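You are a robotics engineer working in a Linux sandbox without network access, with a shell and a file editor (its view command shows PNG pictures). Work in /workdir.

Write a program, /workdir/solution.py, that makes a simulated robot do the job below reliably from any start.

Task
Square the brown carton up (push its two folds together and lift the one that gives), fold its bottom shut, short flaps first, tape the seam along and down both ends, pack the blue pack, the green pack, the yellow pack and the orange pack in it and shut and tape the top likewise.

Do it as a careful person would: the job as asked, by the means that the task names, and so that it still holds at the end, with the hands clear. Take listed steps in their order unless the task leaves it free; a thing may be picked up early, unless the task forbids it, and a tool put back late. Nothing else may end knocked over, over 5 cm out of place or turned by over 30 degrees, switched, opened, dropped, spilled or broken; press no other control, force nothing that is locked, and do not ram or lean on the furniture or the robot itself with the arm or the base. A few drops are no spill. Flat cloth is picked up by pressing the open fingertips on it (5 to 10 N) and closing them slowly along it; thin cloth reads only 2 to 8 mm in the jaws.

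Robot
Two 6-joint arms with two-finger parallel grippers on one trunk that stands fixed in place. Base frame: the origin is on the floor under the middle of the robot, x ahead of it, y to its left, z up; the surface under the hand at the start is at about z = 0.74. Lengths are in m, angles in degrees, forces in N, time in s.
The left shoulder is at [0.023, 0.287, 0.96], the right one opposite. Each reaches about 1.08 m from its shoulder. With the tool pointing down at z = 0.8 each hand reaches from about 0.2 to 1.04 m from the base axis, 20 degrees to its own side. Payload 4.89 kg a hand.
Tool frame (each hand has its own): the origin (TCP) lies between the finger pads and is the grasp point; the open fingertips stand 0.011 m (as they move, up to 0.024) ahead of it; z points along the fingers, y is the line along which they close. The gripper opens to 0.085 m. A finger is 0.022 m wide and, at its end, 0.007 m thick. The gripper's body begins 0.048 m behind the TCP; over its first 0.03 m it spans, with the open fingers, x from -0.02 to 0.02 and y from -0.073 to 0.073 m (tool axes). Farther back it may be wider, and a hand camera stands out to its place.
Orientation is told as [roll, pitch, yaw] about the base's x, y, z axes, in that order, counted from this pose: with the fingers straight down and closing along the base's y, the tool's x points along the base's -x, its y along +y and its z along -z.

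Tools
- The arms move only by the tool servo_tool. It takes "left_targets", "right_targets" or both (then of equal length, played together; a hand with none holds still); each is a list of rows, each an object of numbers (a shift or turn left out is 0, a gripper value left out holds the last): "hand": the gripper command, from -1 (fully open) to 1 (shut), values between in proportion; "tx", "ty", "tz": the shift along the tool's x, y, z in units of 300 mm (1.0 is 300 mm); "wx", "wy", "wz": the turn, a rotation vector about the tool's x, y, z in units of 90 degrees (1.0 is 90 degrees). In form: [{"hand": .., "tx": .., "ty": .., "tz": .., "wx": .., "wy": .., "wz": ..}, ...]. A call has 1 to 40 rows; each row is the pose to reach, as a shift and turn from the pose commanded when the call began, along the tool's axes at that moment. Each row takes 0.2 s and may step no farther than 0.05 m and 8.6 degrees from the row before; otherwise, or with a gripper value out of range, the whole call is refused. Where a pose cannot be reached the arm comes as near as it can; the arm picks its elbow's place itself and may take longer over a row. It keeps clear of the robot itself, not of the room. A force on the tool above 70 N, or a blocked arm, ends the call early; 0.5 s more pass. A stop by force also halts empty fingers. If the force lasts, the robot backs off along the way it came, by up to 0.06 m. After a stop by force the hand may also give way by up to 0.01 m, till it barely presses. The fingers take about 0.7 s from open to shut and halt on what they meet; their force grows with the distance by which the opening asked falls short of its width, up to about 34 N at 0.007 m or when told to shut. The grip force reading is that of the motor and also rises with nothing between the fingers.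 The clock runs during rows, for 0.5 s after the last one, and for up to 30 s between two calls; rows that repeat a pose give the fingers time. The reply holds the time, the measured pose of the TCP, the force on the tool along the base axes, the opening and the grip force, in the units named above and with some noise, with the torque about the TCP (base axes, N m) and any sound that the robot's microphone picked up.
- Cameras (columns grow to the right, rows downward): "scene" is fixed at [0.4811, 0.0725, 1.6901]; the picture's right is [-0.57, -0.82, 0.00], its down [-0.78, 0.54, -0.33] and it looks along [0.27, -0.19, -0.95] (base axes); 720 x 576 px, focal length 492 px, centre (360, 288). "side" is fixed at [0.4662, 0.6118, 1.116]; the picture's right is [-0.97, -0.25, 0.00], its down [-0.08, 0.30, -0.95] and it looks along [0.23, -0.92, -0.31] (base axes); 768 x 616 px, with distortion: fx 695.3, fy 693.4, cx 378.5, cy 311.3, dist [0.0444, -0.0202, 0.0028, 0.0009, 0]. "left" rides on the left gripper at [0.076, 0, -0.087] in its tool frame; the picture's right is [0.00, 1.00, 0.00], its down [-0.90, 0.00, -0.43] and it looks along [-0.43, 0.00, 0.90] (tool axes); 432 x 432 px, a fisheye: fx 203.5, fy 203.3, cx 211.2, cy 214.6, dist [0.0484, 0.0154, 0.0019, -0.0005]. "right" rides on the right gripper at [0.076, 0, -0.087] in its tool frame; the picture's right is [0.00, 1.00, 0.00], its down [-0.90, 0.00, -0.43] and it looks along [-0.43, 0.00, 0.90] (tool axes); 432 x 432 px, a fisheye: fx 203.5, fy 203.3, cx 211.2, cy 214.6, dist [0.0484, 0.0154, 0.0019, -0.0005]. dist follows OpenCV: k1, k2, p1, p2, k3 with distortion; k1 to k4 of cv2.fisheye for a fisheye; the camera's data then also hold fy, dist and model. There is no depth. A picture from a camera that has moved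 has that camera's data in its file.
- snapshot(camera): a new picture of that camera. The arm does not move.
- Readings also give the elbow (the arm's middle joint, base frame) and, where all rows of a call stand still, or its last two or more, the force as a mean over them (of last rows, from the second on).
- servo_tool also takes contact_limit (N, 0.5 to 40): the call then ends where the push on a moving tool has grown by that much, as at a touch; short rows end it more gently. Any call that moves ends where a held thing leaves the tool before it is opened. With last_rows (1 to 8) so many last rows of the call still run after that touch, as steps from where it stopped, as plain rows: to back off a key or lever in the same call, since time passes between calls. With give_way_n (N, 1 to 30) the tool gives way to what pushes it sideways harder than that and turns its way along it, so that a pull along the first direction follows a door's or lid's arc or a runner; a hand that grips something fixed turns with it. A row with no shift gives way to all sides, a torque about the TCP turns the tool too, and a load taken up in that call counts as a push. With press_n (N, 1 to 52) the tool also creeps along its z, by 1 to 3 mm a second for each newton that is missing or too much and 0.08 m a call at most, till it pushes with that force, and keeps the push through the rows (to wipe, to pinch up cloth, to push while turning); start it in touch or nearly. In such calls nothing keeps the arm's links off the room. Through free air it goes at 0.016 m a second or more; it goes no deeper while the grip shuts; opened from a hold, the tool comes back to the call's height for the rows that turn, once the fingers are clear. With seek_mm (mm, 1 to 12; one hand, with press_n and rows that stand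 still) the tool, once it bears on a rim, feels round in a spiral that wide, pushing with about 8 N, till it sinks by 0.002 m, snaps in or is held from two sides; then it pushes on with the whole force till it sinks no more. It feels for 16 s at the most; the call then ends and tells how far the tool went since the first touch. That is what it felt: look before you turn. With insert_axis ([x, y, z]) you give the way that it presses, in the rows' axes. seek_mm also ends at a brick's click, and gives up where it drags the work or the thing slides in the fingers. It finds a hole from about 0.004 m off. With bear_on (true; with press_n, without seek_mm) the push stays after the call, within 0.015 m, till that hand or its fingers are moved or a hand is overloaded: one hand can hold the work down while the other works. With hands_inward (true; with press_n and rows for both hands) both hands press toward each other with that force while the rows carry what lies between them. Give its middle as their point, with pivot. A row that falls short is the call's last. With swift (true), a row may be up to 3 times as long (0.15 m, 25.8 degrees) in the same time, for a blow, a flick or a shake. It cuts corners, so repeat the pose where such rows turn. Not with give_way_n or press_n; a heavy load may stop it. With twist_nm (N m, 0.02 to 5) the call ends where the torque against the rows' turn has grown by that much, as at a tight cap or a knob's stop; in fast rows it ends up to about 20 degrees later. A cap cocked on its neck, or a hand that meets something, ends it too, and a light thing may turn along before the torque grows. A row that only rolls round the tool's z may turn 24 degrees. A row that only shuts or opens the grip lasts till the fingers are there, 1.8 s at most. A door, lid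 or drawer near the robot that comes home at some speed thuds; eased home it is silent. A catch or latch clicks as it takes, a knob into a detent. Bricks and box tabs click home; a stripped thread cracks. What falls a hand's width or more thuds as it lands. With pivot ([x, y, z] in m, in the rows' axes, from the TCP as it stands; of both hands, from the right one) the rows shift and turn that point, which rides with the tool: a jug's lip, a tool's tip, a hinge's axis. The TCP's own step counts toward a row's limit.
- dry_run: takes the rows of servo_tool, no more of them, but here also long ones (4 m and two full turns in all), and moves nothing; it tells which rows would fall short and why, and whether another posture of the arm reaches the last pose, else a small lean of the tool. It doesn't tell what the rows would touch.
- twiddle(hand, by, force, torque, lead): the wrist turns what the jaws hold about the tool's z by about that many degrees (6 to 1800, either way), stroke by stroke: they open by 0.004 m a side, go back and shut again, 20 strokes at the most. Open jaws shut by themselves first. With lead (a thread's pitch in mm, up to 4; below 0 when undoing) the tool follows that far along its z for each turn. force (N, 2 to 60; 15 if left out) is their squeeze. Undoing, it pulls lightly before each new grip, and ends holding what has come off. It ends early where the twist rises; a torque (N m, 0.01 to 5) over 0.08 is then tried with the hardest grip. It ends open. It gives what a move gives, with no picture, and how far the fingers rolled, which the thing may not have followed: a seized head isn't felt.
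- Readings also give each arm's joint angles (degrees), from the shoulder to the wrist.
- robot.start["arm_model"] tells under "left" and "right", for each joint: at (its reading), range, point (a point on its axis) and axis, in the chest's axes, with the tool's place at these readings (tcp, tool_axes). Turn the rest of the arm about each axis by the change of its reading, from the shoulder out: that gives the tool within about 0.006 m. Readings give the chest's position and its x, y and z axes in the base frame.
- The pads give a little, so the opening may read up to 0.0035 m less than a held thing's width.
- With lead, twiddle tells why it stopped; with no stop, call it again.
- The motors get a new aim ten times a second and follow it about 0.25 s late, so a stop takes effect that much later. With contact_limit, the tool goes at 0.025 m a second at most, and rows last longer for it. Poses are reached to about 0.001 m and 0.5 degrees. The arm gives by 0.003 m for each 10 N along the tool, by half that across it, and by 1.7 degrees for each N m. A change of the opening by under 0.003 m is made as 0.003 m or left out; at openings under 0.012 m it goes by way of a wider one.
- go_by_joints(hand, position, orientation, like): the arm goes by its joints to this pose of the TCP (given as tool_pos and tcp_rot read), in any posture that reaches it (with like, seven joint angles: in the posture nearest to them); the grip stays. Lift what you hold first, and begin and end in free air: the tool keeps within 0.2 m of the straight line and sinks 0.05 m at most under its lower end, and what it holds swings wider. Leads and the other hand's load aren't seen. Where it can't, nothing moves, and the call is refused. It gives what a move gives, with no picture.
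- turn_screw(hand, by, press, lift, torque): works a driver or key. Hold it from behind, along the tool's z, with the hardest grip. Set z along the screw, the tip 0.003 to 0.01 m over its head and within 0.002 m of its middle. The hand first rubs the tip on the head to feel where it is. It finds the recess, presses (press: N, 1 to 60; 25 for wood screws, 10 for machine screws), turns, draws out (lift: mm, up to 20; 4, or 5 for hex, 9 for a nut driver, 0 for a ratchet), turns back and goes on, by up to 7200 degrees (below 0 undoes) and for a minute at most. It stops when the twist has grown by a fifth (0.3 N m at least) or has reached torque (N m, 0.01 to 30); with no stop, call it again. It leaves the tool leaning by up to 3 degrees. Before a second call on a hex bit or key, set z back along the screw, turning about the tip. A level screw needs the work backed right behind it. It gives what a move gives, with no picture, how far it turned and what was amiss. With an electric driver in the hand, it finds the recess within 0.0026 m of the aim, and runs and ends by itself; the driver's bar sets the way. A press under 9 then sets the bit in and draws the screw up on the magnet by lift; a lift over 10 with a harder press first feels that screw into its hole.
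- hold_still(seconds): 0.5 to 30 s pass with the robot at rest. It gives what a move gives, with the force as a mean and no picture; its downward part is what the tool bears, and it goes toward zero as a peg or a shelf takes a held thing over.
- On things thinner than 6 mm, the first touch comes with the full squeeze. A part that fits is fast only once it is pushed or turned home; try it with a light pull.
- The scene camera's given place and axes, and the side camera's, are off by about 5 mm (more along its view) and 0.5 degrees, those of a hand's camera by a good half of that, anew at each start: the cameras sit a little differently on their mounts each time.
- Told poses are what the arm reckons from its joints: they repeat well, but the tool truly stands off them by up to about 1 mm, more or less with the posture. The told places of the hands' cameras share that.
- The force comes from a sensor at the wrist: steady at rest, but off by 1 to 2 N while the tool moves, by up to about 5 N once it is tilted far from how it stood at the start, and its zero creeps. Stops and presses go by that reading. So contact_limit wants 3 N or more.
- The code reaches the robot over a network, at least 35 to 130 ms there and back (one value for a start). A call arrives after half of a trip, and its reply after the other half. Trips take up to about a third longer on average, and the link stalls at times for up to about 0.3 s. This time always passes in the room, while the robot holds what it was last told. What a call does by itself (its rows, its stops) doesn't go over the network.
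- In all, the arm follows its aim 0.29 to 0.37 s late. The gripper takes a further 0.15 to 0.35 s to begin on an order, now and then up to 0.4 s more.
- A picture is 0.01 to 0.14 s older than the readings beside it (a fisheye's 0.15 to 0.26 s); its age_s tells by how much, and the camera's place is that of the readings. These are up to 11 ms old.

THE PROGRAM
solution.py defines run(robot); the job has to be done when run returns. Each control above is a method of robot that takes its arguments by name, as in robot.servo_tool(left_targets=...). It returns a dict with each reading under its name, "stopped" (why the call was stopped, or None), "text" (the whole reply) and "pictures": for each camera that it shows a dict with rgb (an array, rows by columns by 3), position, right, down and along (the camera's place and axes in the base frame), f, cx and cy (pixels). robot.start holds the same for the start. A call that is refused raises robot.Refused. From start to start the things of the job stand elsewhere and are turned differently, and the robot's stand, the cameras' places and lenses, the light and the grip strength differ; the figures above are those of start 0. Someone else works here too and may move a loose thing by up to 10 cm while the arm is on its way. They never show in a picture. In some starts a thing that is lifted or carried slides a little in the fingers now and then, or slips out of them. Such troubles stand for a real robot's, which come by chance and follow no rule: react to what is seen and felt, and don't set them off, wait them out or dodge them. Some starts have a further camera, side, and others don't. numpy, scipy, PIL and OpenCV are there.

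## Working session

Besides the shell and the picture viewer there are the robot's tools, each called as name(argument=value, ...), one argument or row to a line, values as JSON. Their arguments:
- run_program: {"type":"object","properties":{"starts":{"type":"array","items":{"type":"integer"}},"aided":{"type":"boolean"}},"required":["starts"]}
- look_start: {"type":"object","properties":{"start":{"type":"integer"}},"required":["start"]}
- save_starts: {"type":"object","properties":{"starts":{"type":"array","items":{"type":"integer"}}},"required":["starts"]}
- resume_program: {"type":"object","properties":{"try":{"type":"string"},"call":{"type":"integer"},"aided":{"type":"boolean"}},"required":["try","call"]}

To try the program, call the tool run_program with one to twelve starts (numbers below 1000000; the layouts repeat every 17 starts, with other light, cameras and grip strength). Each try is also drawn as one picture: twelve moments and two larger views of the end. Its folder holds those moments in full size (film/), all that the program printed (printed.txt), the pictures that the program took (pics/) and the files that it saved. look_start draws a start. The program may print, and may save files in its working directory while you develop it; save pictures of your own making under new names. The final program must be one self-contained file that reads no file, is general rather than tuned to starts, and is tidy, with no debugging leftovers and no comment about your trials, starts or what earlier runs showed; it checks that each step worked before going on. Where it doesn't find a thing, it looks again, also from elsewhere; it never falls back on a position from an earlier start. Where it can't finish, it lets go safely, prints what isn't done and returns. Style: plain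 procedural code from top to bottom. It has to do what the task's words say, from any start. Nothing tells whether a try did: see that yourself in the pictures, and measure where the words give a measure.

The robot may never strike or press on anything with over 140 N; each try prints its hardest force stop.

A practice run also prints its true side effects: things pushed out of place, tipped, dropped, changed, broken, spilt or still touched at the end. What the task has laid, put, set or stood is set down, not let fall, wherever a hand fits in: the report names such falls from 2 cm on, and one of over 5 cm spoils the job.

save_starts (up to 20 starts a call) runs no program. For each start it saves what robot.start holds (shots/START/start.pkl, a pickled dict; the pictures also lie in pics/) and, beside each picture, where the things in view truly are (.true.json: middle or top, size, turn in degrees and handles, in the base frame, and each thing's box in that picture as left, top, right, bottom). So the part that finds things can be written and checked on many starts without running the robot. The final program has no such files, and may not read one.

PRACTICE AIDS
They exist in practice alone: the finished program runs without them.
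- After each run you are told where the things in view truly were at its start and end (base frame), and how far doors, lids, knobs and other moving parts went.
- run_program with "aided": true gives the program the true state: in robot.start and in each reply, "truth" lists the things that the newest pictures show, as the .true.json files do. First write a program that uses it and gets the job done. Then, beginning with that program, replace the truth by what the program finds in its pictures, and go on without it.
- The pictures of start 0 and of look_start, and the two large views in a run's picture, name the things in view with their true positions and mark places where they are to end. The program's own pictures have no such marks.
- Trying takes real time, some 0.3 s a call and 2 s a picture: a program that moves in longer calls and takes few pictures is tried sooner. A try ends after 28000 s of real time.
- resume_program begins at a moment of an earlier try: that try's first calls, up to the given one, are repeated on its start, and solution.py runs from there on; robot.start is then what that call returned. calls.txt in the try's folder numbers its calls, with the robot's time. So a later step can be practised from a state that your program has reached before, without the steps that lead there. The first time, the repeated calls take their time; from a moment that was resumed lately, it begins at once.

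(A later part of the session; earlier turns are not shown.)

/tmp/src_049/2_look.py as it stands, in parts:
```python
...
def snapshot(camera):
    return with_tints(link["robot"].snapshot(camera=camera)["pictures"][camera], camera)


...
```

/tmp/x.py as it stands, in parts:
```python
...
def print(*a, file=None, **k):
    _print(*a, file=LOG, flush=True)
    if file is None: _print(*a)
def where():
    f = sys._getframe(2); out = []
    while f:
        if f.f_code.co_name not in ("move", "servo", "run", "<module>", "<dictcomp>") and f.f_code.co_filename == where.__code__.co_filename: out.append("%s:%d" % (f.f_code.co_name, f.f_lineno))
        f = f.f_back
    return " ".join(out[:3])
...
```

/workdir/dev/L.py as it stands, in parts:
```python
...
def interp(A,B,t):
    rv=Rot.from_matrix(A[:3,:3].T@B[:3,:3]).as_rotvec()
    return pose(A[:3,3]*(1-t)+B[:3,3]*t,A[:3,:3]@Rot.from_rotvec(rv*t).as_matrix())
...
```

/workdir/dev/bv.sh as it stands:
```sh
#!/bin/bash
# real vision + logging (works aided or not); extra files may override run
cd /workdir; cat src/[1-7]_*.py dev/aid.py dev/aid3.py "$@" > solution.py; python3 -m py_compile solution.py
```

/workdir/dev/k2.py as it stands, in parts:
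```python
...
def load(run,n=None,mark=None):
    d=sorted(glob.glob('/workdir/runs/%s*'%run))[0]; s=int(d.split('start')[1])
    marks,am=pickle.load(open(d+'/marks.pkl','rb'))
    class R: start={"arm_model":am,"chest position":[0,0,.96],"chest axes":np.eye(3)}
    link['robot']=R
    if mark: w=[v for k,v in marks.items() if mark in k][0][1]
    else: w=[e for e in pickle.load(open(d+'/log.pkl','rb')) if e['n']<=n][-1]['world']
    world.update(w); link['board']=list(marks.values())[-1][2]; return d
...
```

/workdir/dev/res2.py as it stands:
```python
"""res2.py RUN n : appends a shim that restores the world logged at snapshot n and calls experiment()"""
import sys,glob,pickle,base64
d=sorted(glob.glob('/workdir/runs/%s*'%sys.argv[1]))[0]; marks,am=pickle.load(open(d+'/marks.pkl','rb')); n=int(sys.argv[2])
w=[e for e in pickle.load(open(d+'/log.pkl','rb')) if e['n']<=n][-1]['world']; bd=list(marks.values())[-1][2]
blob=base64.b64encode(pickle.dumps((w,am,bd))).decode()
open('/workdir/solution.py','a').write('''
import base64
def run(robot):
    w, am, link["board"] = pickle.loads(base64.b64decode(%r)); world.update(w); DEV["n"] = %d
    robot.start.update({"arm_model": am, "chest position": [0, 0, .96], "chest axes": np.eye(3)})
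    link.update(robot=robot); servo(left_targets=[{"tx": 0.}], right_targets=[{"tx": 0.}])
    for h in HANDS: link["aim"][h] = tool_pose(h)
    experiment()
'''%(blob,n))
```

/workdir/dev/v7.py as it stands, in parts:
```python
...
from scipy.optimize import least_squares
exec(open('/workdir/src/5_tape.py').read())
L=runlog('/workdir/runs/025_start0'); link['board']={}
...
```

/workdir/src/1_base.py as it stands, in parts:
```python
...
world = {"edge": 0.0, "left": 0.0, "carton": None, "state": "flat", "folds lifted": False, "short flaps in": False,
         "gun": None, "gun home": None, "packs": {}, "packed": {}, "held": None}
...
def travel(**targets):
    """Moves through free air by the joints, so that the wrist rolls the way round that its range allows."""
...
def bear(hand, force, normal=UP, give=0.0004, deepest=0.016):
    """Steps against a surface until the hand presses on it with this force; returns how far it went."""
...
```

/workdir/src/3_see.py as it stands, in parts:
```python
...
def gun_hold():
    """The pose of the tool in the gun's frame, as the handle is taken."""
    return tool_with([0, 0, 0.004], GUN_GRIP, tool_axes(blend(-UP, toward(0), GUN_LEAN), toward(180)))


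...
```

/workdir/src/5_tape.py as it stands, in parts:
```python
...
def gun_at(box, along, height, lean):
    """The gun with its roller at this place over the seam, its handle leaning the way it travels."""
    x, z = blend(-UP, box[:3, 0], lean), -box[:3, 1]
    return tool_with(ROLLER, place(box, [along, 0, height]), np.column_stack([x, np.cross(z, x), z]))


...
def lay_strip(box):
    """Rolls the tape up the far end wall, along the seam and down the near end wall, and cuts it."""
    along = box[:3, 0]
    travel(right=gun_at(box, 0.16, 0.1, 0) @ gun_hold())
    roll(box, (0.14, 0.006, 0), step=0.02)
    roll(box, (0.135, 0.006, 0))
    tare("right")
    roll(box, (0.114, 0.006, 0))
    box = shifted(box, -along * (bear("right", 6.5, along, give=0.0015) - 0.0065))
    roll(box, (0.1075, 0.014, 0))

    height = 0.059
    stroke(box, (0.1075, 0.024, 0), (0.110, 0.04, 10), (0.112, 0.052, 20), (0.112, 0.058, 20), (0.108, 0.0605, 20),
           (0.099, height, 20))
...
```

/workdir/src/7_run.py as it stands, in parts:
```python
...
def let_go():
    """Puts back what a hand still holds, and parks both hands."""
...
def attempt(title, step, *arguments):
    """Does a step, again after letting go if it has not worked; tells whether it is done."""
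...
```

```bash
cd /workdir && python3 - <<'E'
p='src/5_tape.py'
s=open(p).read()
old='''    along = box[:3, 0]
    travel(right=gun_at(box, 0.16, 0.1, 0) @ gun_hold())
'''
new='''    along = box[:3, 0]
    bear("left", 18)  # any stop of the right hand has eased the left one's hold too
    travel(right=gun_at(box, 0.16, 0.1, 0) @ gun_hold())
'''
assert old in s
open(p,'w').write(s.replace(old,new))
E
cat src/6_packs.py; python3 dev/ends2.py 059
```

```text
# ---------------------------------------------------------------- packing

def pack_hold(size, side, lean):
    """The pose of the tool in a pack's frame, with the camera to one side (a heading) and the wrist leaning there."""
    return pose([0, 0, 0.028 - size[2] / 2], tool_axes(blend(-UP, -toward(side), lean), toward(side)))


def held_width(size, side):
    return size[0] if side % 180 else size[1]


def room_for(balls, name):
    """The smallest gap between some balls and the carton or a pack other than the named one."""
    blocks = [(frame, np.array(size) / 2) for other, (frame, size) in world["packs"].items() if other != name]
    return min(clearance(*block, balls) for block in blocks + [(world["carton"], OPEN_CARTON)])


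def arm_clearance(hand, name, target, opening):
    """The smallest gap between an arm at this pose and the carton, the other packs and the bench; -1 out of reach."""
    angles = posture(hand, target)
    if angles is None:
        return -1.0
    apart = (min(opening, OPEN) + FINGER_THICKNESS) / 2
    tips = grid([-0.01, 0.01], [-apart, apart], [0.01], [0.0]).reshape(-1, 4)
    body, tips = (np.column_stack([place(target, balls[:, :3]), balls[:, 3]]) for balls in (HAND_BALLS, tips))
    balls = np.vstack([body, arm_balls(hand, angles)])
    return min(room_for(np.vstack([balls, tips]), name), *(balls[:, 2] - balls[:, 3] - BENCH))


def place_in_carton(size, side):
    """The frame of a pack on the lower of two piles, turned so that the hand's camera is toward the middle."""
    end = min((-1, 1), key=lambda end: round(pile_at(place(world["carton"], [end * 0.048, 0, 0])), 3))
    point = place(world["carton"], [end * 0.048, 0, 0])
    return level_pose(*point[:2], heading_of(world["carton"]) + 90 + 90 * end + side, pile_at(point) + size[2] / 2)


def workable(hand, name, grasp, width):
    """Whether the hand can get to this pose on the bench, and away from it, past the carton."""
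    hover = shifted(grasp, UP * 0.09)
    if any(arm_clearance(hand, name, stop, width + 0.02) < 0.004 for stop in (grasp, hover)):
        return False
    way = [[*point, 0.05] for point in np.linspace(hover[:3, 3], raised(hand, hover, 0.99)[:3, 3], 5)]
    return clearance(world["carton"], OPEN_CARTON, way) > 0


def direct_way(name, frame, size):
    """The hand and the side of a hold with which the pack goes straight into the carton, if any does."""
    ways = []
    for hand, side in [(hand, side) for hand in HANDS for side in (0, 180)]:
        hold = pack_hold(size, side, 12)
        grasp, inside = frame @ hold, place_in_carton(size, side) @ hold
        if workable(hand, name, grasp, size[1]) and reaches(hand, inside, shifted(inside, UP * 0.2)):
            ways.append((min(arm_clearance(hand, name, grasp, SHUT), 0.02), posture(hand, grasp)[2], hand, side))
    return (*max(ways)[2:], 12, None) if ways else None


def free_for_pack(name, point, room):
    """Whether a pack at this point is well on the bench, this far from the other things."""
    return (0.05 < point[0] - world["edge"] < 0.34 and point[1] < world["left"]
            and clearance(pose(point, np.eye(3)), np.zeros(3), pack_balls(but=name) + gun_balls()) > room
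            and clearance(world["carton"], OPEN_CARTON, [*point, 0]) > room)


def relay_way(name, frame, size):
    """A hand, a hold and a free place on the bench from which the pack can go on into the carton."""
    spots = grid(world["edge"] + np.arange(0.06, 0.22, 0.05), np.arange(-0.45, 0.25, 0.03), [frame[2, 3]])
    spots = sorted((spot for spot in spots.reshape(-1, 3) if free_for_pack(name, spot, 0.05)),
                   key=lambda spot: np.linalg.norm(spot - frame[:3, 3]) + 2 * np.linalg.norm(spot - shoulder("right"))
                   - free_for_pack(name, spot, 0.075))
    for hand, side, lean in [(hand, side, lean) for sides in ((0, 180), (90, 270))
                             for lean in (12, -10, 25, -25, 38, -38) for hand in HANDS for side in sides]:
        hold, width = pack_hold(size, side, lean), held_width(size, side)
        if width > OPEN - 0.012 or not workable(hand, name, frame @ hold, width):
            continue
        for spot in [spot for spot in spots if hand == "right" or spot[1] > world["carton"][1, 3]]:
            for goal in [pose(spot, turn(UP, heading_of(frame) + swing)) for swing in (0, 30, -30, 60, -60, 90, -90)]:
                if workable(hand, name, goal @ hold, width) and direct_way(name, goal, size):
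                    return hand, side, lean, goal
    return None


def pushing_path(frame, size, slide, axes):
    """The poses in which shut fingers come down behind a pack, slide it and leave again."""
    back = -unit(slide)
    overhang = max(0.0, back @ axes[:, 2]) / -axes[2, 2] * (size[2] - 0.008)
    behind = frame[:3, 3] + UP * (0.016 - size[2] / 2) + back * (abs(back @ frame[:3, :3]) @ size / 2 + overhang)
    on, loose, away = touching(behind, back, axes, SHUT), back * 0.008, -axes[:, 2]
    return [shifted(on, by) for by in (loose + away * 0.15, loose + away * 0.05, loose,
                                       slide, slide + loose, slide + loose + away * 0.15)]


def slide_way(name, frame, size):
    """A slide that gives the hands more room at a pack or brings it nearer; with a hand and its path."""
    def merit(slide):
        room = max(arm_clearance(hand, name, shifted(frame, slide) @ pack_hold(size, side, lean), size[1] + 0.02)
                   for hand in HANDS for side in (0, 180) for lean in (12, -25, 25))
        return np.clip(room, -0.03, 0.02) - 0.1 * np.linalg.norm(frame[:3, 3] + slide - shoulder("left"))

    def free(slide):
        footprint = place(frame, grid(*[np.linspace(-1, 1, 5) * (span / 2 - 0.004) for span in size[:2]], [0]))
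        swept = [[*(point + slide * share), 0] for point in footprint.reshape(-1, 3) for share in (0.4, 0.7, 1.0)]
        return room_for(swept, name) > 0 and free_for_pack(name, frame[:3, 3] + slide, 0.0)

    slides = [frame[:3, :3] @ toward(side) * length for side in (0, 90, 180, 270) for length in (0.04, 0.07, 0.1)]
    slants = [tool_axes(toward(heading) * lean - UP, toward(heading + camera)) for lean in (0.2, 0.5, 0.9, 1.2)
              for camera in (180, 0) for heading in sorted(range(-150, 151, 30), key=abs)]
    for slide in sorted(filter(free, slides), key=merit, reverse=True):
        for hand, axes in [(hand, axes) for axes in slants for hand in HANDS]:
            path = pushing_path(frame, size, slide, axes)
            if all(arm_clearance(hand, name, stop, SHUT) > 0.008 for stop in path[::-1]):
                return slide, hand, path
    raise Trouble(f"the {name} pack cannot be reached")


def slide_pack(name, frame, size):
    """Pushes a pack that neither hand can take to a better place."""
    slide, hand, path = slide_way(name, frame, size)
    grip(**{hand: SHUT})
    come_down(0.99, **{hand: path[0]})
    move(step=0.02, **{hand: path[1]})
    if move(step=0.005, touch=6, **{hand: path[2]}):
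        raise Trouble(f"the fingers find no room behind the {name} pack")
    move(step=0.008, **{hand: path[3:]})
    world["packs"][name] = shifted(frame, slide), size
    rise(0.99, hand)
    park(hand)


def take_pack(name):
    """Picks a pack up. Returns the side of the hold and, if it cannot go straight in, a place to relay it to."""
    frame, size = world["packs"][name]
    for _ in range(5):
        way = direct_way(name, frame, size) or relay_way(name, frame, size)
        if way is None:
            slide_pack(name, frame, size)
            see_carton("upright", reach=0.05, swing=15)
            park("right")
            frame, size = see_pack(name)
            continue
        hand, side, lean, relay = way
        hold, width = pack_hold(size, side, lean), held_width(size, side)
        grip(**{hand: width + 0.02})
        come_down(1.0, **{hand: shifted(frame @ hold, UP * 0.09)})
        seen = note_packs(snapshot(hand), name)
        if seen is not None and world["packs"][name][1] == size:
            seen = min((seen, seen @ pose([0, 0, 0], turn(UP, 180))), key=lambda one: gap_between(frame, one)[1])
            shift, angle = gap_between(frame, seen)
            if shift < 0.02 and angle < 12:
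                frame = seen
                break
        rise(1.0, hand)
        park(hand)
        frame, size = see_pack(name)
    else:
        raise Trouble(f"the {name} pack cannot be reached")
    move(step=0.02, **{hand: shifted(frame @ hold, UP * 0.04)})
    if move(step=0.005, touch=6, **{hand: frame @ hold}):
        raise Trouble(f"the fingers have come down on the {name} pack")
    grip(**{hand: SHUT})
    if not grips(hand, width):
        raise Trouble(f"the {name} pack is not between the fingers")
    world["packs"][name] = frame, size
    world["held"] = {"name": f"{name} pack", "hand": hand, "width": width, "pack": name, "hold": hold, "from": frame}
    move(step=0.015, **{hand: shifted(frame @ hold, UP * 0.08)})
    rise(0.99, hand)
    return side, relay


def set_down(goal, clear):
    """Lowers the held pack, upright over the last stretch (clear), onto what lies under the goal, and lets go."""
    name, hand, hold, width = (world["held"][key] for key in ("pack", "hand", "hold", "width"))
    travel(**{hand: raised(hand, goal @ hold, 0.99)})
    world["packs"][name] = goal, world["packs"][name][1]
    move(step=0.02, **{hand: [shifted(goal @ hold, UP * above) for above in (clear, 0.03)]})
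    move(step=0.004, touch=3, **{hand: shifted(goal @ hold, -UP * 0.015)})
    world["held"] = None
    grip(**{hand: width + 0.012})
    move(step=0.02, **{hand: shifted(goal @ hold, UP * clear)})
    rise(0.99, hand)
    park(hand)


def pack_one(name):
    """Moves a pack till it is seen in the carton."""
    park(*HANDS)
    for _ in range(4):
        if in_carton(see_pack(name)[0][:3, 3]):
            world["packed"][name] = world["packs"].pop(name)
            return
        side, relay = take_pack(name)
        if relay is None:
            set_down(place_in_carton(world["packs"][name][1], side), 0.19)
        else:
            set_down(relay, 0.09)
    raise Trouble(f"the {name} pack is not in the carton")


/workdir/runs/059_start119 ['212_right.png', '215_left.png', '481_right.png', '484_left.png']Traceback (most recent call last):
  File "/workdir/dev/ends2.py", line 8, in <module>
    F=[P[i+k] for i in (L[0],L[-1]) for k in (-1,0)]
                        ~^^^
IndexError: list index out of range
```

View /tmp/a.png

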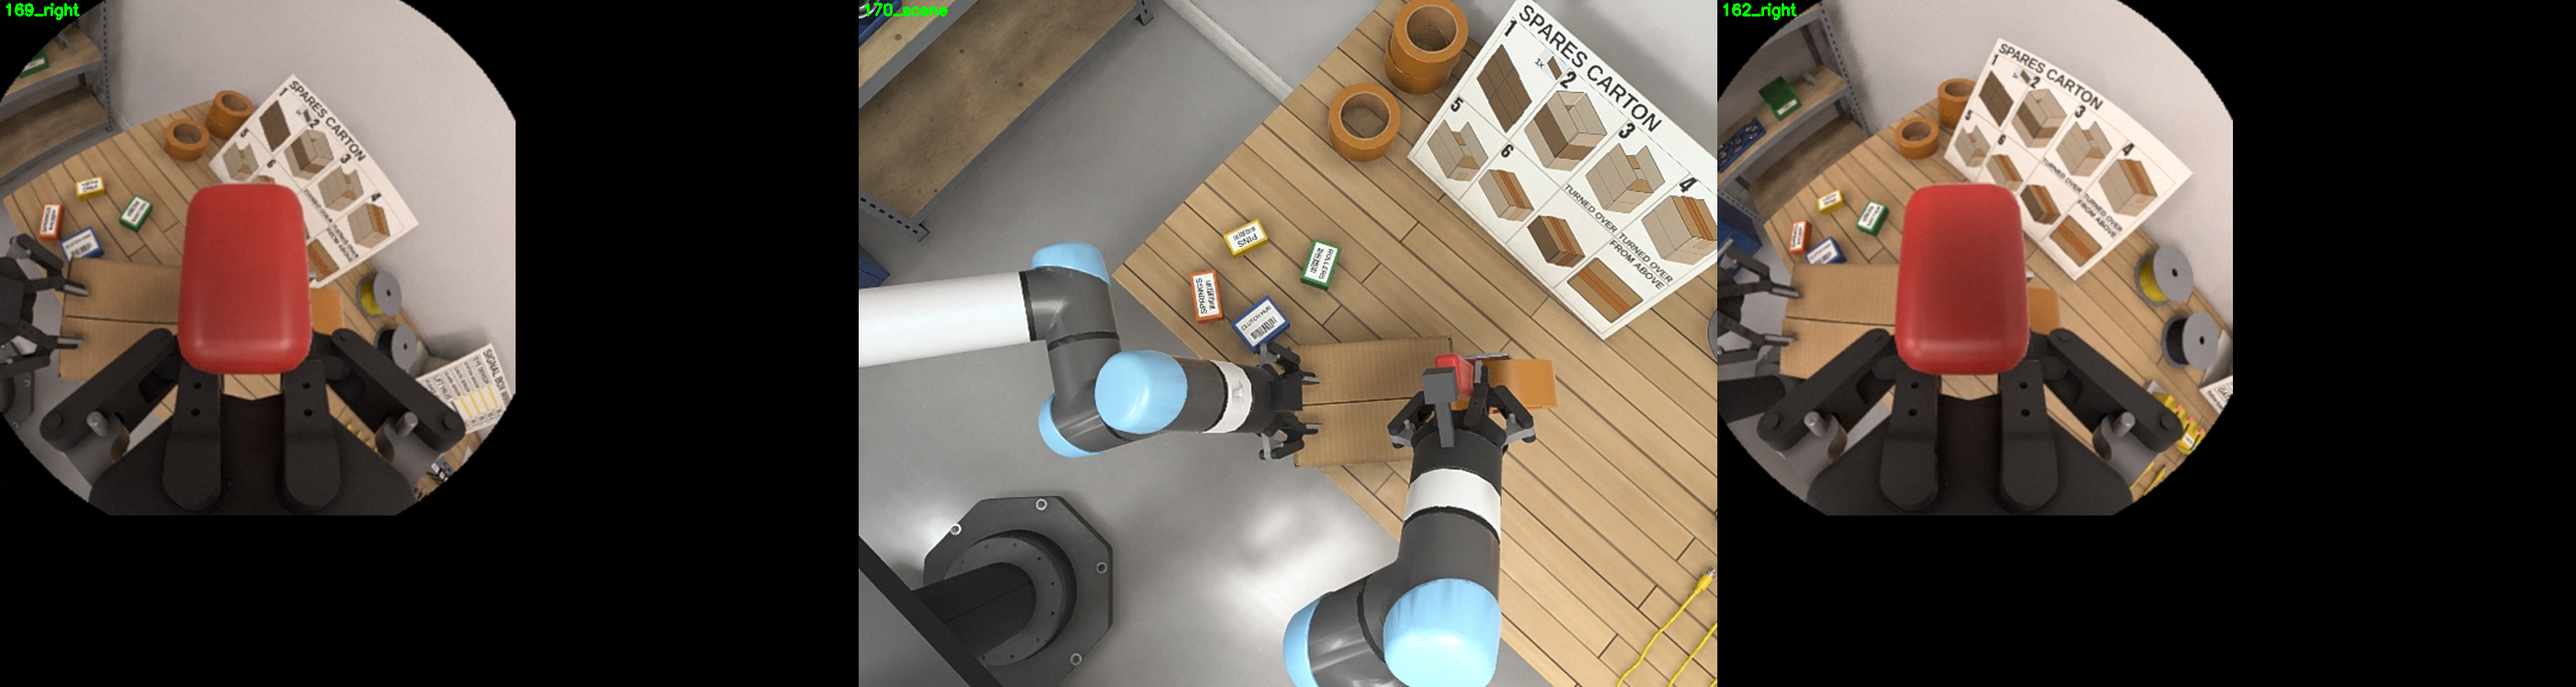

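```bash
cd /workdir && cat dev/ends2.py && sed -i 's/^    F=\[P\[i+k\]/    if not L: continue\n    F=[P[i+k]/' dev/ends2.py && python3 dev/ends2.py 059
```

```text
"""ends2.py RUNPREFIX : the four tape-check pictures of each start (final builds), one row a start -> /tmp/a.png"""
import sys,glob,cv2,numpy as np
rows=[]
for d in sorted(sum((glob.glob('/workdir/runs/%s*'%a) for a in sys.argv[1:]),[])):
    P=[f for f in glob.glob(d+'/pics/*.png') if not f.split('/')[-1].startswith('000')]
    P.sort(key=lambda f:int(f.split('/')[-1].split('_')[0]))
    L=[i for i,f in enumerate(P) if 'left' in f and i>20 and all('right' in g for g in P[i-18:i])]
    F=[P[i+k] for i in (L[0],L[-1]) for k in (-1,0)]
    ims=[cv2.imread(f)[70:330,70:370] for f in F]
    r=np.hstack(ims).copy(); cv2.putText(r,d.split('/')[-1],(4,16),0,.55,(0,255,0),2); rows.append(r); print(d,[f.split('/')[-1] for f in F])
cv2.imwrite('/tmp/a.png',np.vstack(rows))
/workdir/runs/059_start119 ['212_right.png', '215_left.png', '481_right.png', '484_left.png']
/workdir/runs/059_start121 ['201_right.png', '205_left.png', '466_right.png', '469_left.png']
/workdir/runs/059_start122 ['206_right.png', '209_left.png', '478_right.png', '481_left.png']
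/workdir/runs/059_start123 ['218_right.png', '221_left.png', '572_right.png', '575_left.png']
/workdir/runs/059_start124 ['208_right.png', '211_left.png', '472_right.png', '475_left.png']
/workdir/runs/059_start125 ['212_right.png', '215_left.png', '480_right.png', '484_left.png']
/workdir/runs/059_start126 ['215_right.png', '219_left.png', '562_right.png', '565_left.png']
/workdir/runs/059_start127 ['215_right.png', '218_left.png', '476_right.png', '479_left.png']
/workdir/runs/059_start128 ['204_right.png', '208_left.png', '508_right.png', '511_left.png']
/workdir/runs/059_start129 ['306_right.png', '309_left.png', '587_right.png', '590_left.png']
/workdir/runs/059_start130 ['212_right.png', '216_left.png', '479_right.png', '482_left.png']
```

View /tmp/a.png

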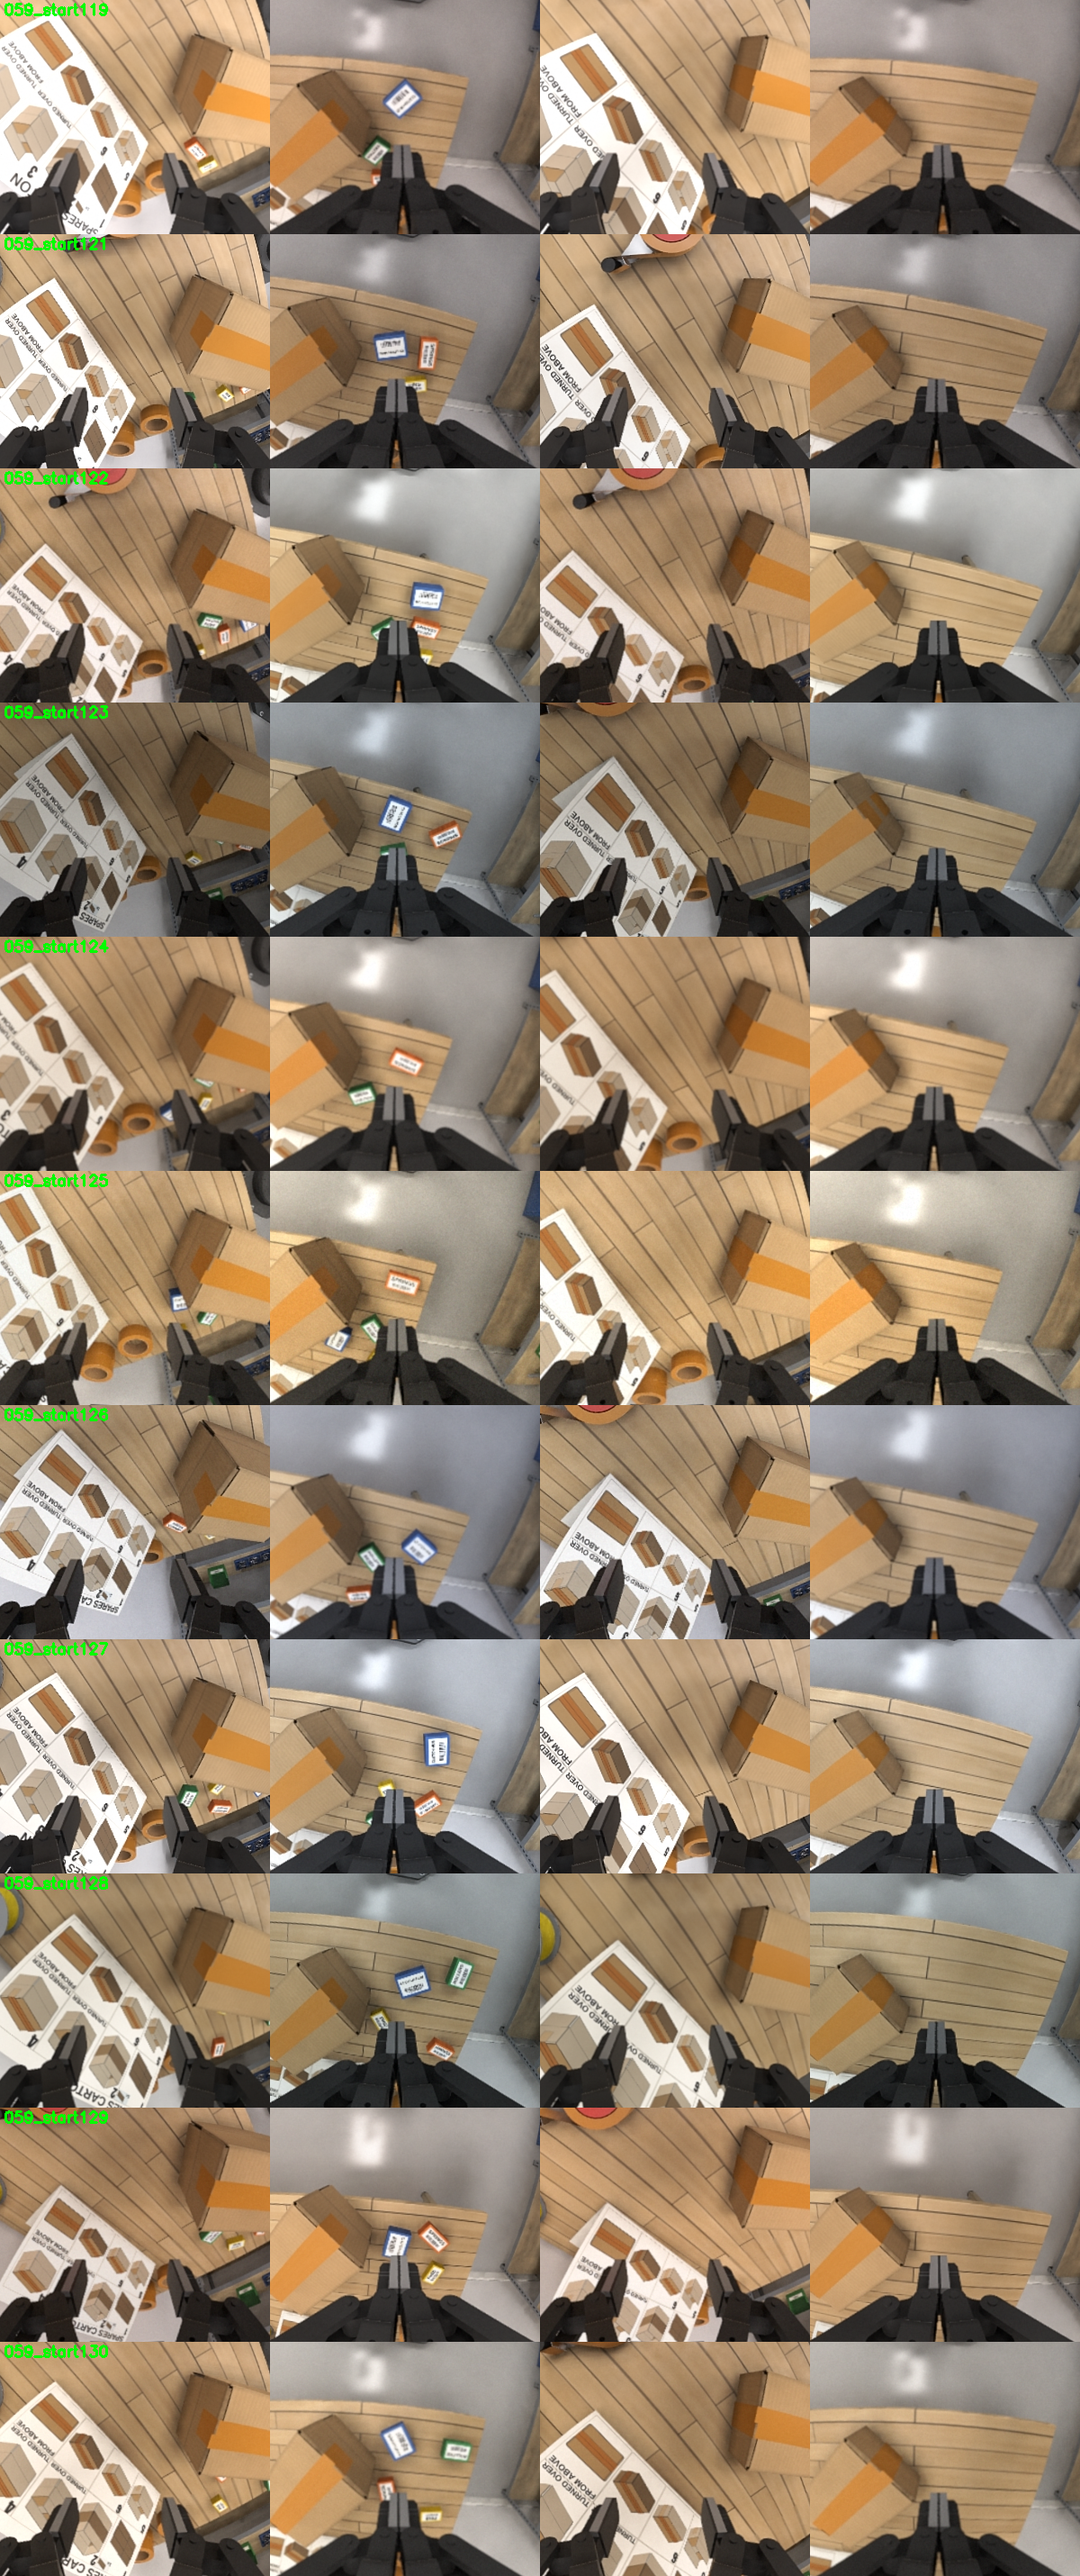

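```bash
cd /workdir && sed -n 28,56p runs/059_start120/calls.txt | awk '{printf "%s:%s%s ", $1,$2,($4=="snapshot"?"S":"")} END{print ""}'; python3 - <<'E'
import pickle
for e in pickle.load(open('/workdir/runs/062_start120/log.pkl','rb')): print(e['n'], e['cam'], e['where'], None if e['world']['carton'] is None else e['world']['carton'][:3,3].round(3))
E
cat > dev/x7.py <<'E'

def experiment():
    world["folds lifted"] = True
    let_go()
    print(attempt("square", square_up), world["state"])
    print(attempt("stand", roll_over, "tube", "standing"))
    snapshot("scene")
E
```

```text
28:57.4 29:58.6 30:59.6 31:60.6 32:61.6 33:65.8 34:67.8 35:70.3 36:70.4S 37:72.8 38:76.8 39:78.6 40:80.2 41:82.8 42:87.9 43:90.5 44:95.3 45:99.3 46:100.5 47:102.2 48:103.6 49:104.9 50:106.3 51:107.4 52:111.4 53:116.1 54:116.3S 55:119.0 56:124.2 
5 right snapshot:1599 look_at:450 survey:788 None
7 right snapshot:1599 look_at:450 search:458 [ 0.818 -0.27   0.74 ]
9 right snapshot:1599 look_at:450 search:460 [ 0.789 -0.218  0.74 ]
11 right snapshot:1599 look_at:450 search:458 [ 0.788 -0.219  0.74 ]
14 left snapshot:1599 look_at:450 search:458 [ 0.788 -0.219  0.74 ]
16 left snapshot:1599 look_at:450 search:460 [ 0.788 -0.219  0.74 ]
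19 right snapshot:1599 look_at:450 search:458 [ 0.788 -0.219  0.74 ]
33 right snapshot:1599 look_at:450 search:458 [ 0.713 -0.26   0.74 ]
```

```bash
cd /workdir && bash dev/bv.sh dev/x7.py && python3 dev/res2.py 062_start120 33 && python3 -m py_compile solution.py
```

```text
(no output)
```

resume_program(
  try="059_start120",
  call=47,
  aided=true,
)

```text
start 120: the program ran to its end; ended at 237 s after 49 calls; force stops 0; side effects: none; picture: runs/065_start120/film.png
truly, at the start (base frame, m): brown carton middle [0.769, -0.147, 0.742], turned -72.0 degrees; blue pack middle [0.76, 0.042, 0.757], turned -166.0 degrees; brown carton inside top [0.729, -0.16, 0.818], turned -72.0 degrees; green pack middle [0.863, 0.034, 0.755], turned 162.0 degrees; yellow pack middle [0.898, 0.149, 0.753], turned 161.0 degrees; orange pack middle [0.761, 0.16, 0.754], turned 49.0 degrees; brown carton front bottom flap middle [0.687, -0.174, 0.742], turned to 0.0 degrees (shut 90.0, open 0.0); brown carton left bottom flap middle [0.681, -0.144, 0.748], turned to 0.0 degrees (shut 90.0, open 0.0); brown carton back bottom flap middle [0.735, -0.316, 0.751], turned to 0.0 degrees (shut 90.0, open 0.0); brown carton right bottom flap middle [0.748, -0.343, 0.744], turned to -0.0 degrees (shut 90.0, open 0.0); brown carton left wall middle [0.76, -0.118, 0.748], turned to 2.0 degrees (shut 90.0, open 0.0); brown carton back wall middle [0.816, -0.289, 0.751], turned to 178.0 degrees (shut 90.0, open 0.0); brown carton right wall middle [0.826, -0.318, 0.744], turned to 2.0 degrees (shut 90.0, open 0.0); brown carton left top flap middle [0.838, -0.092, 0.748], turned to 0.0 degrees (shut 90.0, open 0.0); brown carton front top flap middle [0.851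, -0.119, 0.742], turned to 0.0 degrees (shut 90.0, open 0.0); brown carton back top flap middle [0.898, -0.262, 0.751], turned to 0.0 degrees (shut 90.0, open 0.0)
truly, at the end (base frame, m): brown carton middle [0.696, -0.194, 0.864], turned -60.0 degrees; blue pack middle [0.76, 0.042, 0.757], turned -166.0 degrees; brown carton inside top [0.763, -0.155, 0.906], turned -60.0 degrees; green pack middle [0.863, 0.034, 0.755], turned 162.0 degrees; yellow pack middle [0.898, 0.149, 0.753], turned 161.0 degrees; orange pack middle [0.761, 0.16, 0.754], turned 49.0 degrees; brown carton left bottom flap middle [0.71, -0.063, 0.946], turned to 1.0 degrees (shut 90.0, open 0.0); brown carton left wall middle [0.709, -0.063, 0.864], turned to 90.0 degrees (shut 90.0, open 0.0); brown carton back bottom flap middle [0.829, -0.117, 0.95], turned to 0.0 degrees (shut 90.0, open 0.0); brown carton front bottom flap middle [0.696, -0.194, 0.95], turned to 0.2 degrees (shut 90.0, open 0.0); brown carton right bottom flap middle [0.816, -0.248, 0.946], turned to 0.0 degrees (shut 90.0, open 0.0); brown carton back wall middle [0.829, -0.117, 0.864], turned to 90.0 degrees (shut 90.0, open 0.0); brown carton left top flap middle [0.709, -0.063, 0.782], turned to 0.0 degrees (shut 90.0, open 0.0); brown carton right wall middle [0.816, -0.248, 0.864], turned to 90.0 degrees (shut 90.0, open 0.0); brown carton back top flap middle [0.829, -0.117, 0.778], turned to 0.3 degrees (shut 90.0, open 0.0); brown carton front top flap middle [0.696, -0.194, 0.778], turned to 0.0 degrees (shut 90.0, open 0.0)
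truly, parts that move: brown carton front bottom flap turns from 90 (shut) to 0 (open) degrees: 0 at the start, 0 to 0.2 on the way, 0.2 at the end; brown carton left bottom flap turns from 90 (shut) to 0 (open) degrees: 0 at the start, 0 to 1 on the way, 1 at the end; brown carton back bottom flap turns from 90 (shut) to 0 (open) degrees: 0 at the start, 0 to 0 on the way, 0 at the end; brown carton right bottom flap turns from 90 (shut) to 0 (open) degrees: -0 at the start, -0 to -0 on the way, 0 at the end; brown carton left wall turns from 90 (shut) to 0 (open) degrees: 2 at the start, 2 to 135 on the way, 90 at the end; brown carton back wall turns from 90 (shut) to 0 (open) degrees: 178 at the start, 45 to 178 on the way, 90 at the end; brown carton right wall turns from 90 (shut) to 0 (open) degrees: 2 at the start, 2 to 135 on the way, 90 at the end; brown carton left top flap turns from 90 (shut) to 0 (open) degrees: 0 at the start, 0 to 0 on the way, 0 at the end
Trying to square: the carton has not bent past square.
True tube
True
```

```bash
cd /workdir && cut -c1-230 runs/065_start120/moves.txt | head -50
```

```text
34 t103  | l [0.7021, 0.0996, 0.9874] F[-1.6, -0.1, -0.7] g0.0000 r [0.7205, -0.3445, 1.0199] F[0.1, 3.3, -0.9] g0.0504 
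35 t105 withdraw:1486 let_go:1492 experiment:1635 | l [0.6937, 0.1077, 1.0193] F[-1.4, 0.4, -0.4] g0.0000 r [0.7205, -0.3444, 1.0199] F[0.1, 3.1, -0.5] g0.0504 
36 t106 withdraw:1487 let_go:1492 experiment:1635 | l [0.6936, 0.1078, 1.0497] F[-1.5, -0.1, -0.7] g0.0000 r [0.7205, -0.3445, 1.0199] F[0.0, 3.3, -0.5] g0.0504 
37 t107 withdraw:1486 let_go:1497 experiment:1635 | l [0.6936, 0.1079, 1.0496] F[-1.2, 0.0, -0.4] g0.0000 r [0.7199, -0.3261, 1.0464] F[-0.1, 2.9, -0.4] g0.0504 
38 t108 withdraw:1487 let_go:1497 experiment:1635 | l [0.6936, 0.1078, 1.0497] F[-1.4, 0.0, -0.3] g0.0000 r [0.72, -0.3265, 1.05] F[-0.5, 3.2, 0.2] g0.0504 
39 t112 travel:328 park:348 let_go:1500 | l [0.3997, 0.4497, 1.1006] F[0.2, -0.3, 0.2] g0.0000 r [0.401, -0.4998, 1.0994] F[0.0, -0.1, -0.4] g0.0504 
== 39 square
40 t116 travel:328 look_at:449 search:458 | l [0.3997, 0.4498, 1.1007] F[-0.7, 0.2, -0.1] g0.0000 r [0.7494, -0.2516, 1.1115] F[-0.3, -0.2, -0.5] g0.0504 
   >> 41 carton half open 0.69 [ 0.7207 -0.259 ] -90.2 | moved 7.7 1.0 h-0.2 | err -4.5 -2.7 h-3.5  {'right wall': 31.3}
   >> 41 carton flat 0.60 [ 0.7093 -0.2697] -92.4 | moved -3.8 -9.8 h-2.4 | err -16.1 -6.8 h-3.4 slots 0.00 {'right wall': 31.3}
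   >> 41 carton tube 0.45 [ 0.7375 -0.2712] -91.6 | moved 24.5 -11.3 h-1.6 | err 12.3 -15.0 h-4.9  {'right wall': 31.3}
42 t119 grip:305 push_folds:897 square_up:934 | l [0.3999, 0.4496, 1.1006] F[-0.5, 0.1, 0.5] g0.0000 r [0.7491, -0.2517, 1.1117] F[-0.3, -0.1, -0.3] g0.0504 
43 t125 travel:328 come_down:335 push_folds:898 | l [0.7125, -0.0571, 0.9207] F[-1.5, 0.2, 0.1] g0.0000 r [0.721, -0.4617, 0.92] F[-0.2, -0.3, 0.5] g0.0504 
44 t126 come_down:336 push_folds:898 square_up:934 | l [0.713, -0.0574, 0.7955] F[-1.2, 0.2, 0.0] g0.0000 r [0.7213, -0.4615, 0.7928] F[-0.2, 0.5, 0.0] g0.0504 
45 t128 push_folds:900 square_up:934 attempt:1509 | l [0.7128, -0.0573, 0.7665] F[-1.7, -0.6, -0.1] g0.0000 r [0.7212, -0.4618, 0.7622] F[-0.5, 0.0, 0.3] g0.0504 
46 t131 push_folds:903 square_up:934 attempt:1509 | l [0.7127, -0.0713, 0.7668] F[-1.8, 8.7, 1.8] g0.0000 r [0.7213, -0.4382, 0.7646] F[-0.2, -9.0, 4.4] g0.0504 
47 t136 push_folds:906 square_up:934 attempt:1509 | l [0.7128, -0.1227, 0.7701] F[-1.9, 8.3, 0.6] g0.0000 r [0.7213, -0.3597, 0.9078] F[-0.9, -3.5, 5.1] g0.0504 
48 t139 push_folds:908 square_up:934 attempt:1509 | l [0.7138, 0.0961, 0.9881] F[-0.8, -0.1, -0.6] g0.0000 r [0.7217, -0.357, 0.9033] F[-1.2, 1.8, 2.7] g0.0504 
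49 t143 push_folds:910 square_up:934 attempt:1509 | l [0.7139, 0.096, 0.9882] F[-0.9, -0.2, -0.6] g0.0000 r [0.7211, -0.2323, 0.8529] F[-1.5, 4.0, 0.3] g0.0504 
50 t147 push_folds:913 square_up:934 attempt:1509 | l [0.7138, 0.0959, 0.9882] F[-1.1, 0.1, -0.2] g0.0000 r [0.7213, -0.3472, 0.9126] F[-0.3, 3.9, -0.4] g0.0504 
51 t148 push_folds:914 square_up:934 attempt:1509 | l [0.7139, 0.096, 0.9881] F[-1.1, 0.0, -0.2] g0.0000 r [0.7215, -0.3472, 0.9421] F[-0.1, 2.9, -0.8] g0.0504 
52 t150 rise:340 push_folds:915 square_up:934 | l [0.7139, 0.096, 0.9882] F[-0.6, 0.0, -0.5] g0.0000 r [0.7211, -0.3474, 1.0204] F[-0.5, 3.1, -0.1] g0.0504 
Trying to square: the carton has not bent past square.
53 t152 withdraw:1486 let_go:1492 attempt:1508 | l [0.7059, 0.1042, 1.0201] F[-0.9, 0.1, -0.8] g0.0000 r [0.7212, -0.3473, 1.0202] F[-0.7, 3.1, 0.0] g0.0504 
54 t153 withdraw:1487 let_go:1492 attempt:1508 | l [0.7054, 0.1043, 1.0501] F[-1.2, 0.3, -0.7] g0.0000 r [0.7212, -0.3473, 1.0203] F[-0.4, 3.0, -0.5] g0.0504 
55 t154 withdraw:1486 let_go:1497 attempt:1508 | l [0.7054, 0.1043, 1.05] F[-1.2, 0.0, -0.8] g0.0000 r [0.721, -0.3296, 1.0473] F[-0.6, 2.5, 0.2] g0.0504 
56 t155 withdraw:1487 let_go:1497 attempt:1508 | l [0.7054, 0.1042, 1.0501] F[-1.1, 0.2, -0.8] g0.0000 r [0.721, -0.3296, 1.0498] F[0.0, 3.4, -1.0] g0.0504 
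57 t159 travel:328 park:348 let_go:1500 | l [0.4004, 0.4501, 1.0998] F[-0.4, 0.2, 0.5] g0.0000 r [0.3997, -0.498, 1.1008] F[0.5, -0.6, -0.3] g0.0504 
58 t163 travel:328 look_at:449 search:458 | l [0.4007, 0.4501, 1.0999] F[0.5, 0.5, -0.4] g0.0000 r [0.7583, -0.2521, 1.1109] F[-1.0, -0.3, 0.0] g0.0504 
   >> 59 carton half open 0.71 [ 0.7199 -0.2422] -90.6 | moved -0.8 16.8 h-0.4 | err -4.3 -2.9 h-3.4  {'right wall': 33.6}
   >> 59 carton flat 0.58 [ 0.7057 -0.2492] -92.1 | moved -15.0 9.7 h-1.9 | err -18.3 -1.3 h-2.1 slots 0.00 {'right wall': 33.6}
   >> 59 carton tube 0.49 [ 0.736  -0.2555] -90.4 | moved 15.2 3.5 h-0.2 | err 11.7 -16.2 h-3.2  {'right wall': 33.6}
60 t166 grip:305 push_folds:897 square_up:934 | l [0.4008, 0.4499, 1.0999] F[0.3, 0.8, 0.0] g0.0000 r [0.7583, -0.252, 1.1109] F[-1.2, -0.3, -0.1] g0.0504 
61 t171 travel:328 come_down:335 push_folds:898 | l [0.7152, -0.0378, 0.92] F[-1.2, -0.3, -0.5] g0.0000 r [0.7186, -0.4448, 0.9194] F[-0.1, -0.1, 0.7] g0.0504 
62 t173 come_down:336 push_folds:898 square_up:934 | l [0.7151, -0.0377, 0.7944] F[-1.8, -0.1, -0.4] g0.0000 r [0.7193, -0.4444, 0.7927] F[0.5, 0.3, -0.2] g0.0504 
63 t175 push_folds:900 square_up:934 attempt:1509 | l [0.7154, -0.0378, 0.7655] F[-1.7, -0.5, 0.1] g0.0000 r [0.7192, -0.4444, 0.7617] F[-0.4, 0.2, 0.0] g0.0504 
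64 t177 push_folds:903 square_up:934 attempt:1509 | l [0.7154, -0.0536, 0.765] F[-1.8, 2.8, -0.2] g0.0000 r [0.7203, -0.4197, 0.7628] F[-1.7, -3.8, 2.5] g0.0504 
65 t183 push_folds:906 square_up:934 attempt:1509 | l [0.7155, -0.1027, 0.767] F[-0.9, 8.4, 0.0] g0.0000 r [0.7201, -0.3414, 0.9081] F[-1.4, -2.0, 8.9] g0.0504 
66 t185 push_folds:908 square_up:934 attempt:1509 | l [0.7166, 0.1145, 0.9874] F[-1.0, 0.6, -0.3] g0.0000 r [0.7197, -0.3397, 0.9032] F[0.1, 1.7, 2.8] g0.0504 
67 t190 push_folds:910 square_up:934 attempt:1509 | l [0.7162, 0.1145, 0.9878] F[-1.0, 0.6, -0.4] g0.0000 r [0.7225, -0.2165, 0.8578] F[-2.9, -3.9, 13.1] g0.0504 
68 t194 push_folds:913 square_up:934 attempt:1509 | l [0.7166, 0.1144, 0.9875] F[-1.0, 0.8, -0.3] g0.0000 r [0.7203, -0.3295, 0.912] F[-0.4, 3.5, 0.5] g0.0504 
69 t195 push_folds:914 square_up:934 attempt:1509 | l [0.7166, 0.1145, 0.9875] F[-1.0, 0.8, 0.0] g0.0000 r [0.7194, -0.3303, 0.9414] F[-0.2, 2.7, -0.3] g0.0504 
70 t197 rise:340 push_folds:915 square_up:934 | l [0.7166, 0.1145, 0.9875] F[-1.2, 0.9, -0.4] g0.0000 r [0.7194, -0.33, 1.0198] F[0.3, 3.1, -0.3] g0.0504 
True tube
== 70 stand
71 t201 travel:328 look_at:449 search:458 | l [0.7167, 0.1145, 0.9874] F[-1.0, 0.3, -0.4] g0.0000 r [0.7568, -0.2231, 1.1574] F[-0.8, -0.4, -0.8] g0.0504 
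   >> 72 carton tube 0.69 [ 0.7228 -0.2193] -91.4 | moved 2.8 13.0 h-0.8 | err -1.7 -1.1 h-0.6  {'leftB': 1.0, 'right wall': 78.0}
   >> 72 carton standing 0.25 [ 0.8245 -0.1598] -87.3 | moved 104.5 72.5 h3.3 | err 100.1 58.4 h3.5  {'leftB': 1.0, 'right wall': 78.0}
73 t205 grip:305 carry:986 roll_over:1014 | l [0.7166, 0.1146, 0.9874] F[-1.2, 0.7, -0.5] g0.0603 r [0.7568, -0.223, 1.1574] F[-0.3, -0.6, -0.1] g0.0603 
74 t210 travel:328 carry:987 roll_over:1014 | l [0.7166, -0.0463, 1.0094] F[-3.2, 0.1, -2.0] g0.0603 r [0.7072, -0.3913, 1.0093] F[0.8, -1.7, -0.3] g0.0603 
```

```bash
cd /workdir && cat > dev/fold_sim.py <<'E'
"""2-D quasi-static model of the over-bend: base friction, finger friction, elastic-plastic creases (mm, N)."""
import numpy as np, itertools
L=149.
def target(angle,press):
    a=np.radians(angle); fold=L*np.array([np.cos(a),np.sin(a)]); o=np.array([.2,1])/np.hypot(.2,1)
    return np.r_[fold-o*press, np.interp(angle,[10,86,96,120,140],[0,42,55,55,45])]
def sim(sched,dz,db,muf,mub,Fy,mg=.6):
    n=len(dz); th=np.full(n,np.radians(86.))+db/L; b=db.copy(); rest=th-np.radians(55); 
    P=[target(a,p) for a,p,_ in sched]; path=[]
    for p,q,(_,_,T) in zip(P,P[1:],sched[1:]): path+=list(np.linspace(p,q,int(T/2e-4)))
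    anchor=None; fmax=np.zeros(n); smax=np.zeros(n); k=3.5; lost=np.zeros(n,bool); thmax=th.copy()
    for x,z,lean in path:
        l=np.radians(lean); t=np.array([-np.sin(l),np.cos(l)]); nrm=np.array([-np.cos(l),-np.sin(l)])
        r=np.array([b+L*np.cos(th)-x, L*np.sin(th)-z-dz]); s=t@r; pen=-(nrm@r)
        if anchor is None: anchor=s.copy()
        lost|=s<-8
        N=np.where(lost,0,k*np.maximum(pen,0)); Ft=np.clip(-k*(s-anchor),-muf*N,muf*N); anchor=s+Ft/k
        F=np.outer(nrm,N)+np.outer(t,Ft)
        rest=np.maximum(rest,th-np.radians(55)); M=-Fy*(th-rest)/np.radians(55)-60*np.maximum(th-np.radians(135),0)*L/10
        Q=M-F[0]*np.sin(th)+F[1]*np.cos(th)
        slip=np.sign(F[0])*np.maximum(abs(F[0])-mub*(mg-F[1]).clip(0),0)
        b+=slip*2e-4*150; th+=np.clip(Q,-5,5)*2e-4*150/L; thmax=np.maximum(th,thmax)
        fmax=np.maximum(fmax,np.hypot(*F)); smax=np.maximum(smax,np.where(lost,0,s))
    return np.degrees(thmax),b-db,-F[1],fmax,smax
G=np.array(list(itertools.product((-2.,0,2),(-4.,0,4),(.5,.7),(.5,.65),(1.5,2.5)))).T
def S(*pts): return [(86,pts[0],0),(86,pts[1],1.5)]+[(a,p,T) for (a,T),p in zip(((90,.3),(96,.4),(104,.6),(115,.8),(130,1),(140,.7)),pts[2:])]
for name,s in {"059":S(0,0,3,6,8,8,5,3),"062":S(4,4,5,6,8,8,5,3),"065":S(4,7,6,6,8,8,5,3),"A":S(3,5,7,9,11,9,5,3),"B":S(3,4,7,9,10,9,6,3),
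               "C":S(3,4,7,10,12,11,7,3),"D":S(2,4,7,10,11,10,6,3),"E":S(3,5,8,11,13,12,8,4),"F":S(4,5,8,11,12,10,6,3)}.items():
    th,b,Fv,fmax,smax=sim(s,*G); ok=th>133
    print(name,'ok %.2f'%ok.mean(),'bent>12 %.2f'%(Fv>12).mean(),'slide %.0f..%.0f'%(b[ok].min(),b[ok].max()),'Fv med %.0f max force %.0f smax %.0f'%(np.median(Fv),fmax.max(),smax.max()),
          'fail dz',G[0][~ok].mean().round(1) if (~ok).any() else '', 'db', G[1][~ok].mean().round(1) if (~ok).any() else '')
E
time python3 dev/fold_sim.py
```

```text
059 ok 0.17 bent>12 0.17 slide -15..-9 Fv med 0 max force 27 smax 13 fail dz 0.4 db -0.3
062 ok 0.94 bent>12 0.94 slide -15..-5 Fv med 17 max force 27 smax 14 fail dz 2.0 db -2.0
065 ok 0.97 bent>12 0.90 slide -21..-5 Fv med 16 max force 26 smax 14 fail dz 2.0 db -4.0
A ok 0.81 bent>12 0.47 slide -19..-9 Fv med 12 max force 29 smax 16 fail dz 2.0 db -0.6
B ok 0.78 bent>12 0.58 slide -18..-8 Fv med 13 max force 28 smax 16 fail dz 1.8 db -1.0
C ok 0.78 bent>12 0.24 slide -20..-11 Fv med 9 max force 26 smax 17 fail dz 1.8 db -1.0
D ok 0.56 bent>12 0.28 slide -20..-11 Fv med 9 max force 22 smax 17 fail dz 1.5 db -0.2
E ok 0.81 bent>12 0.26 slide -21..-12 Fv med 10 max force 25 smax 18 fail dz 2.0 db -0.6
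F ok 0.94 bent>12 0.12 slide -21..-9 Fv med 10 max force 29 smax 18 fail dz 2.0 db -2.0
real	0m22.750s
user	0m22.162s
sys	0m0.102s
```

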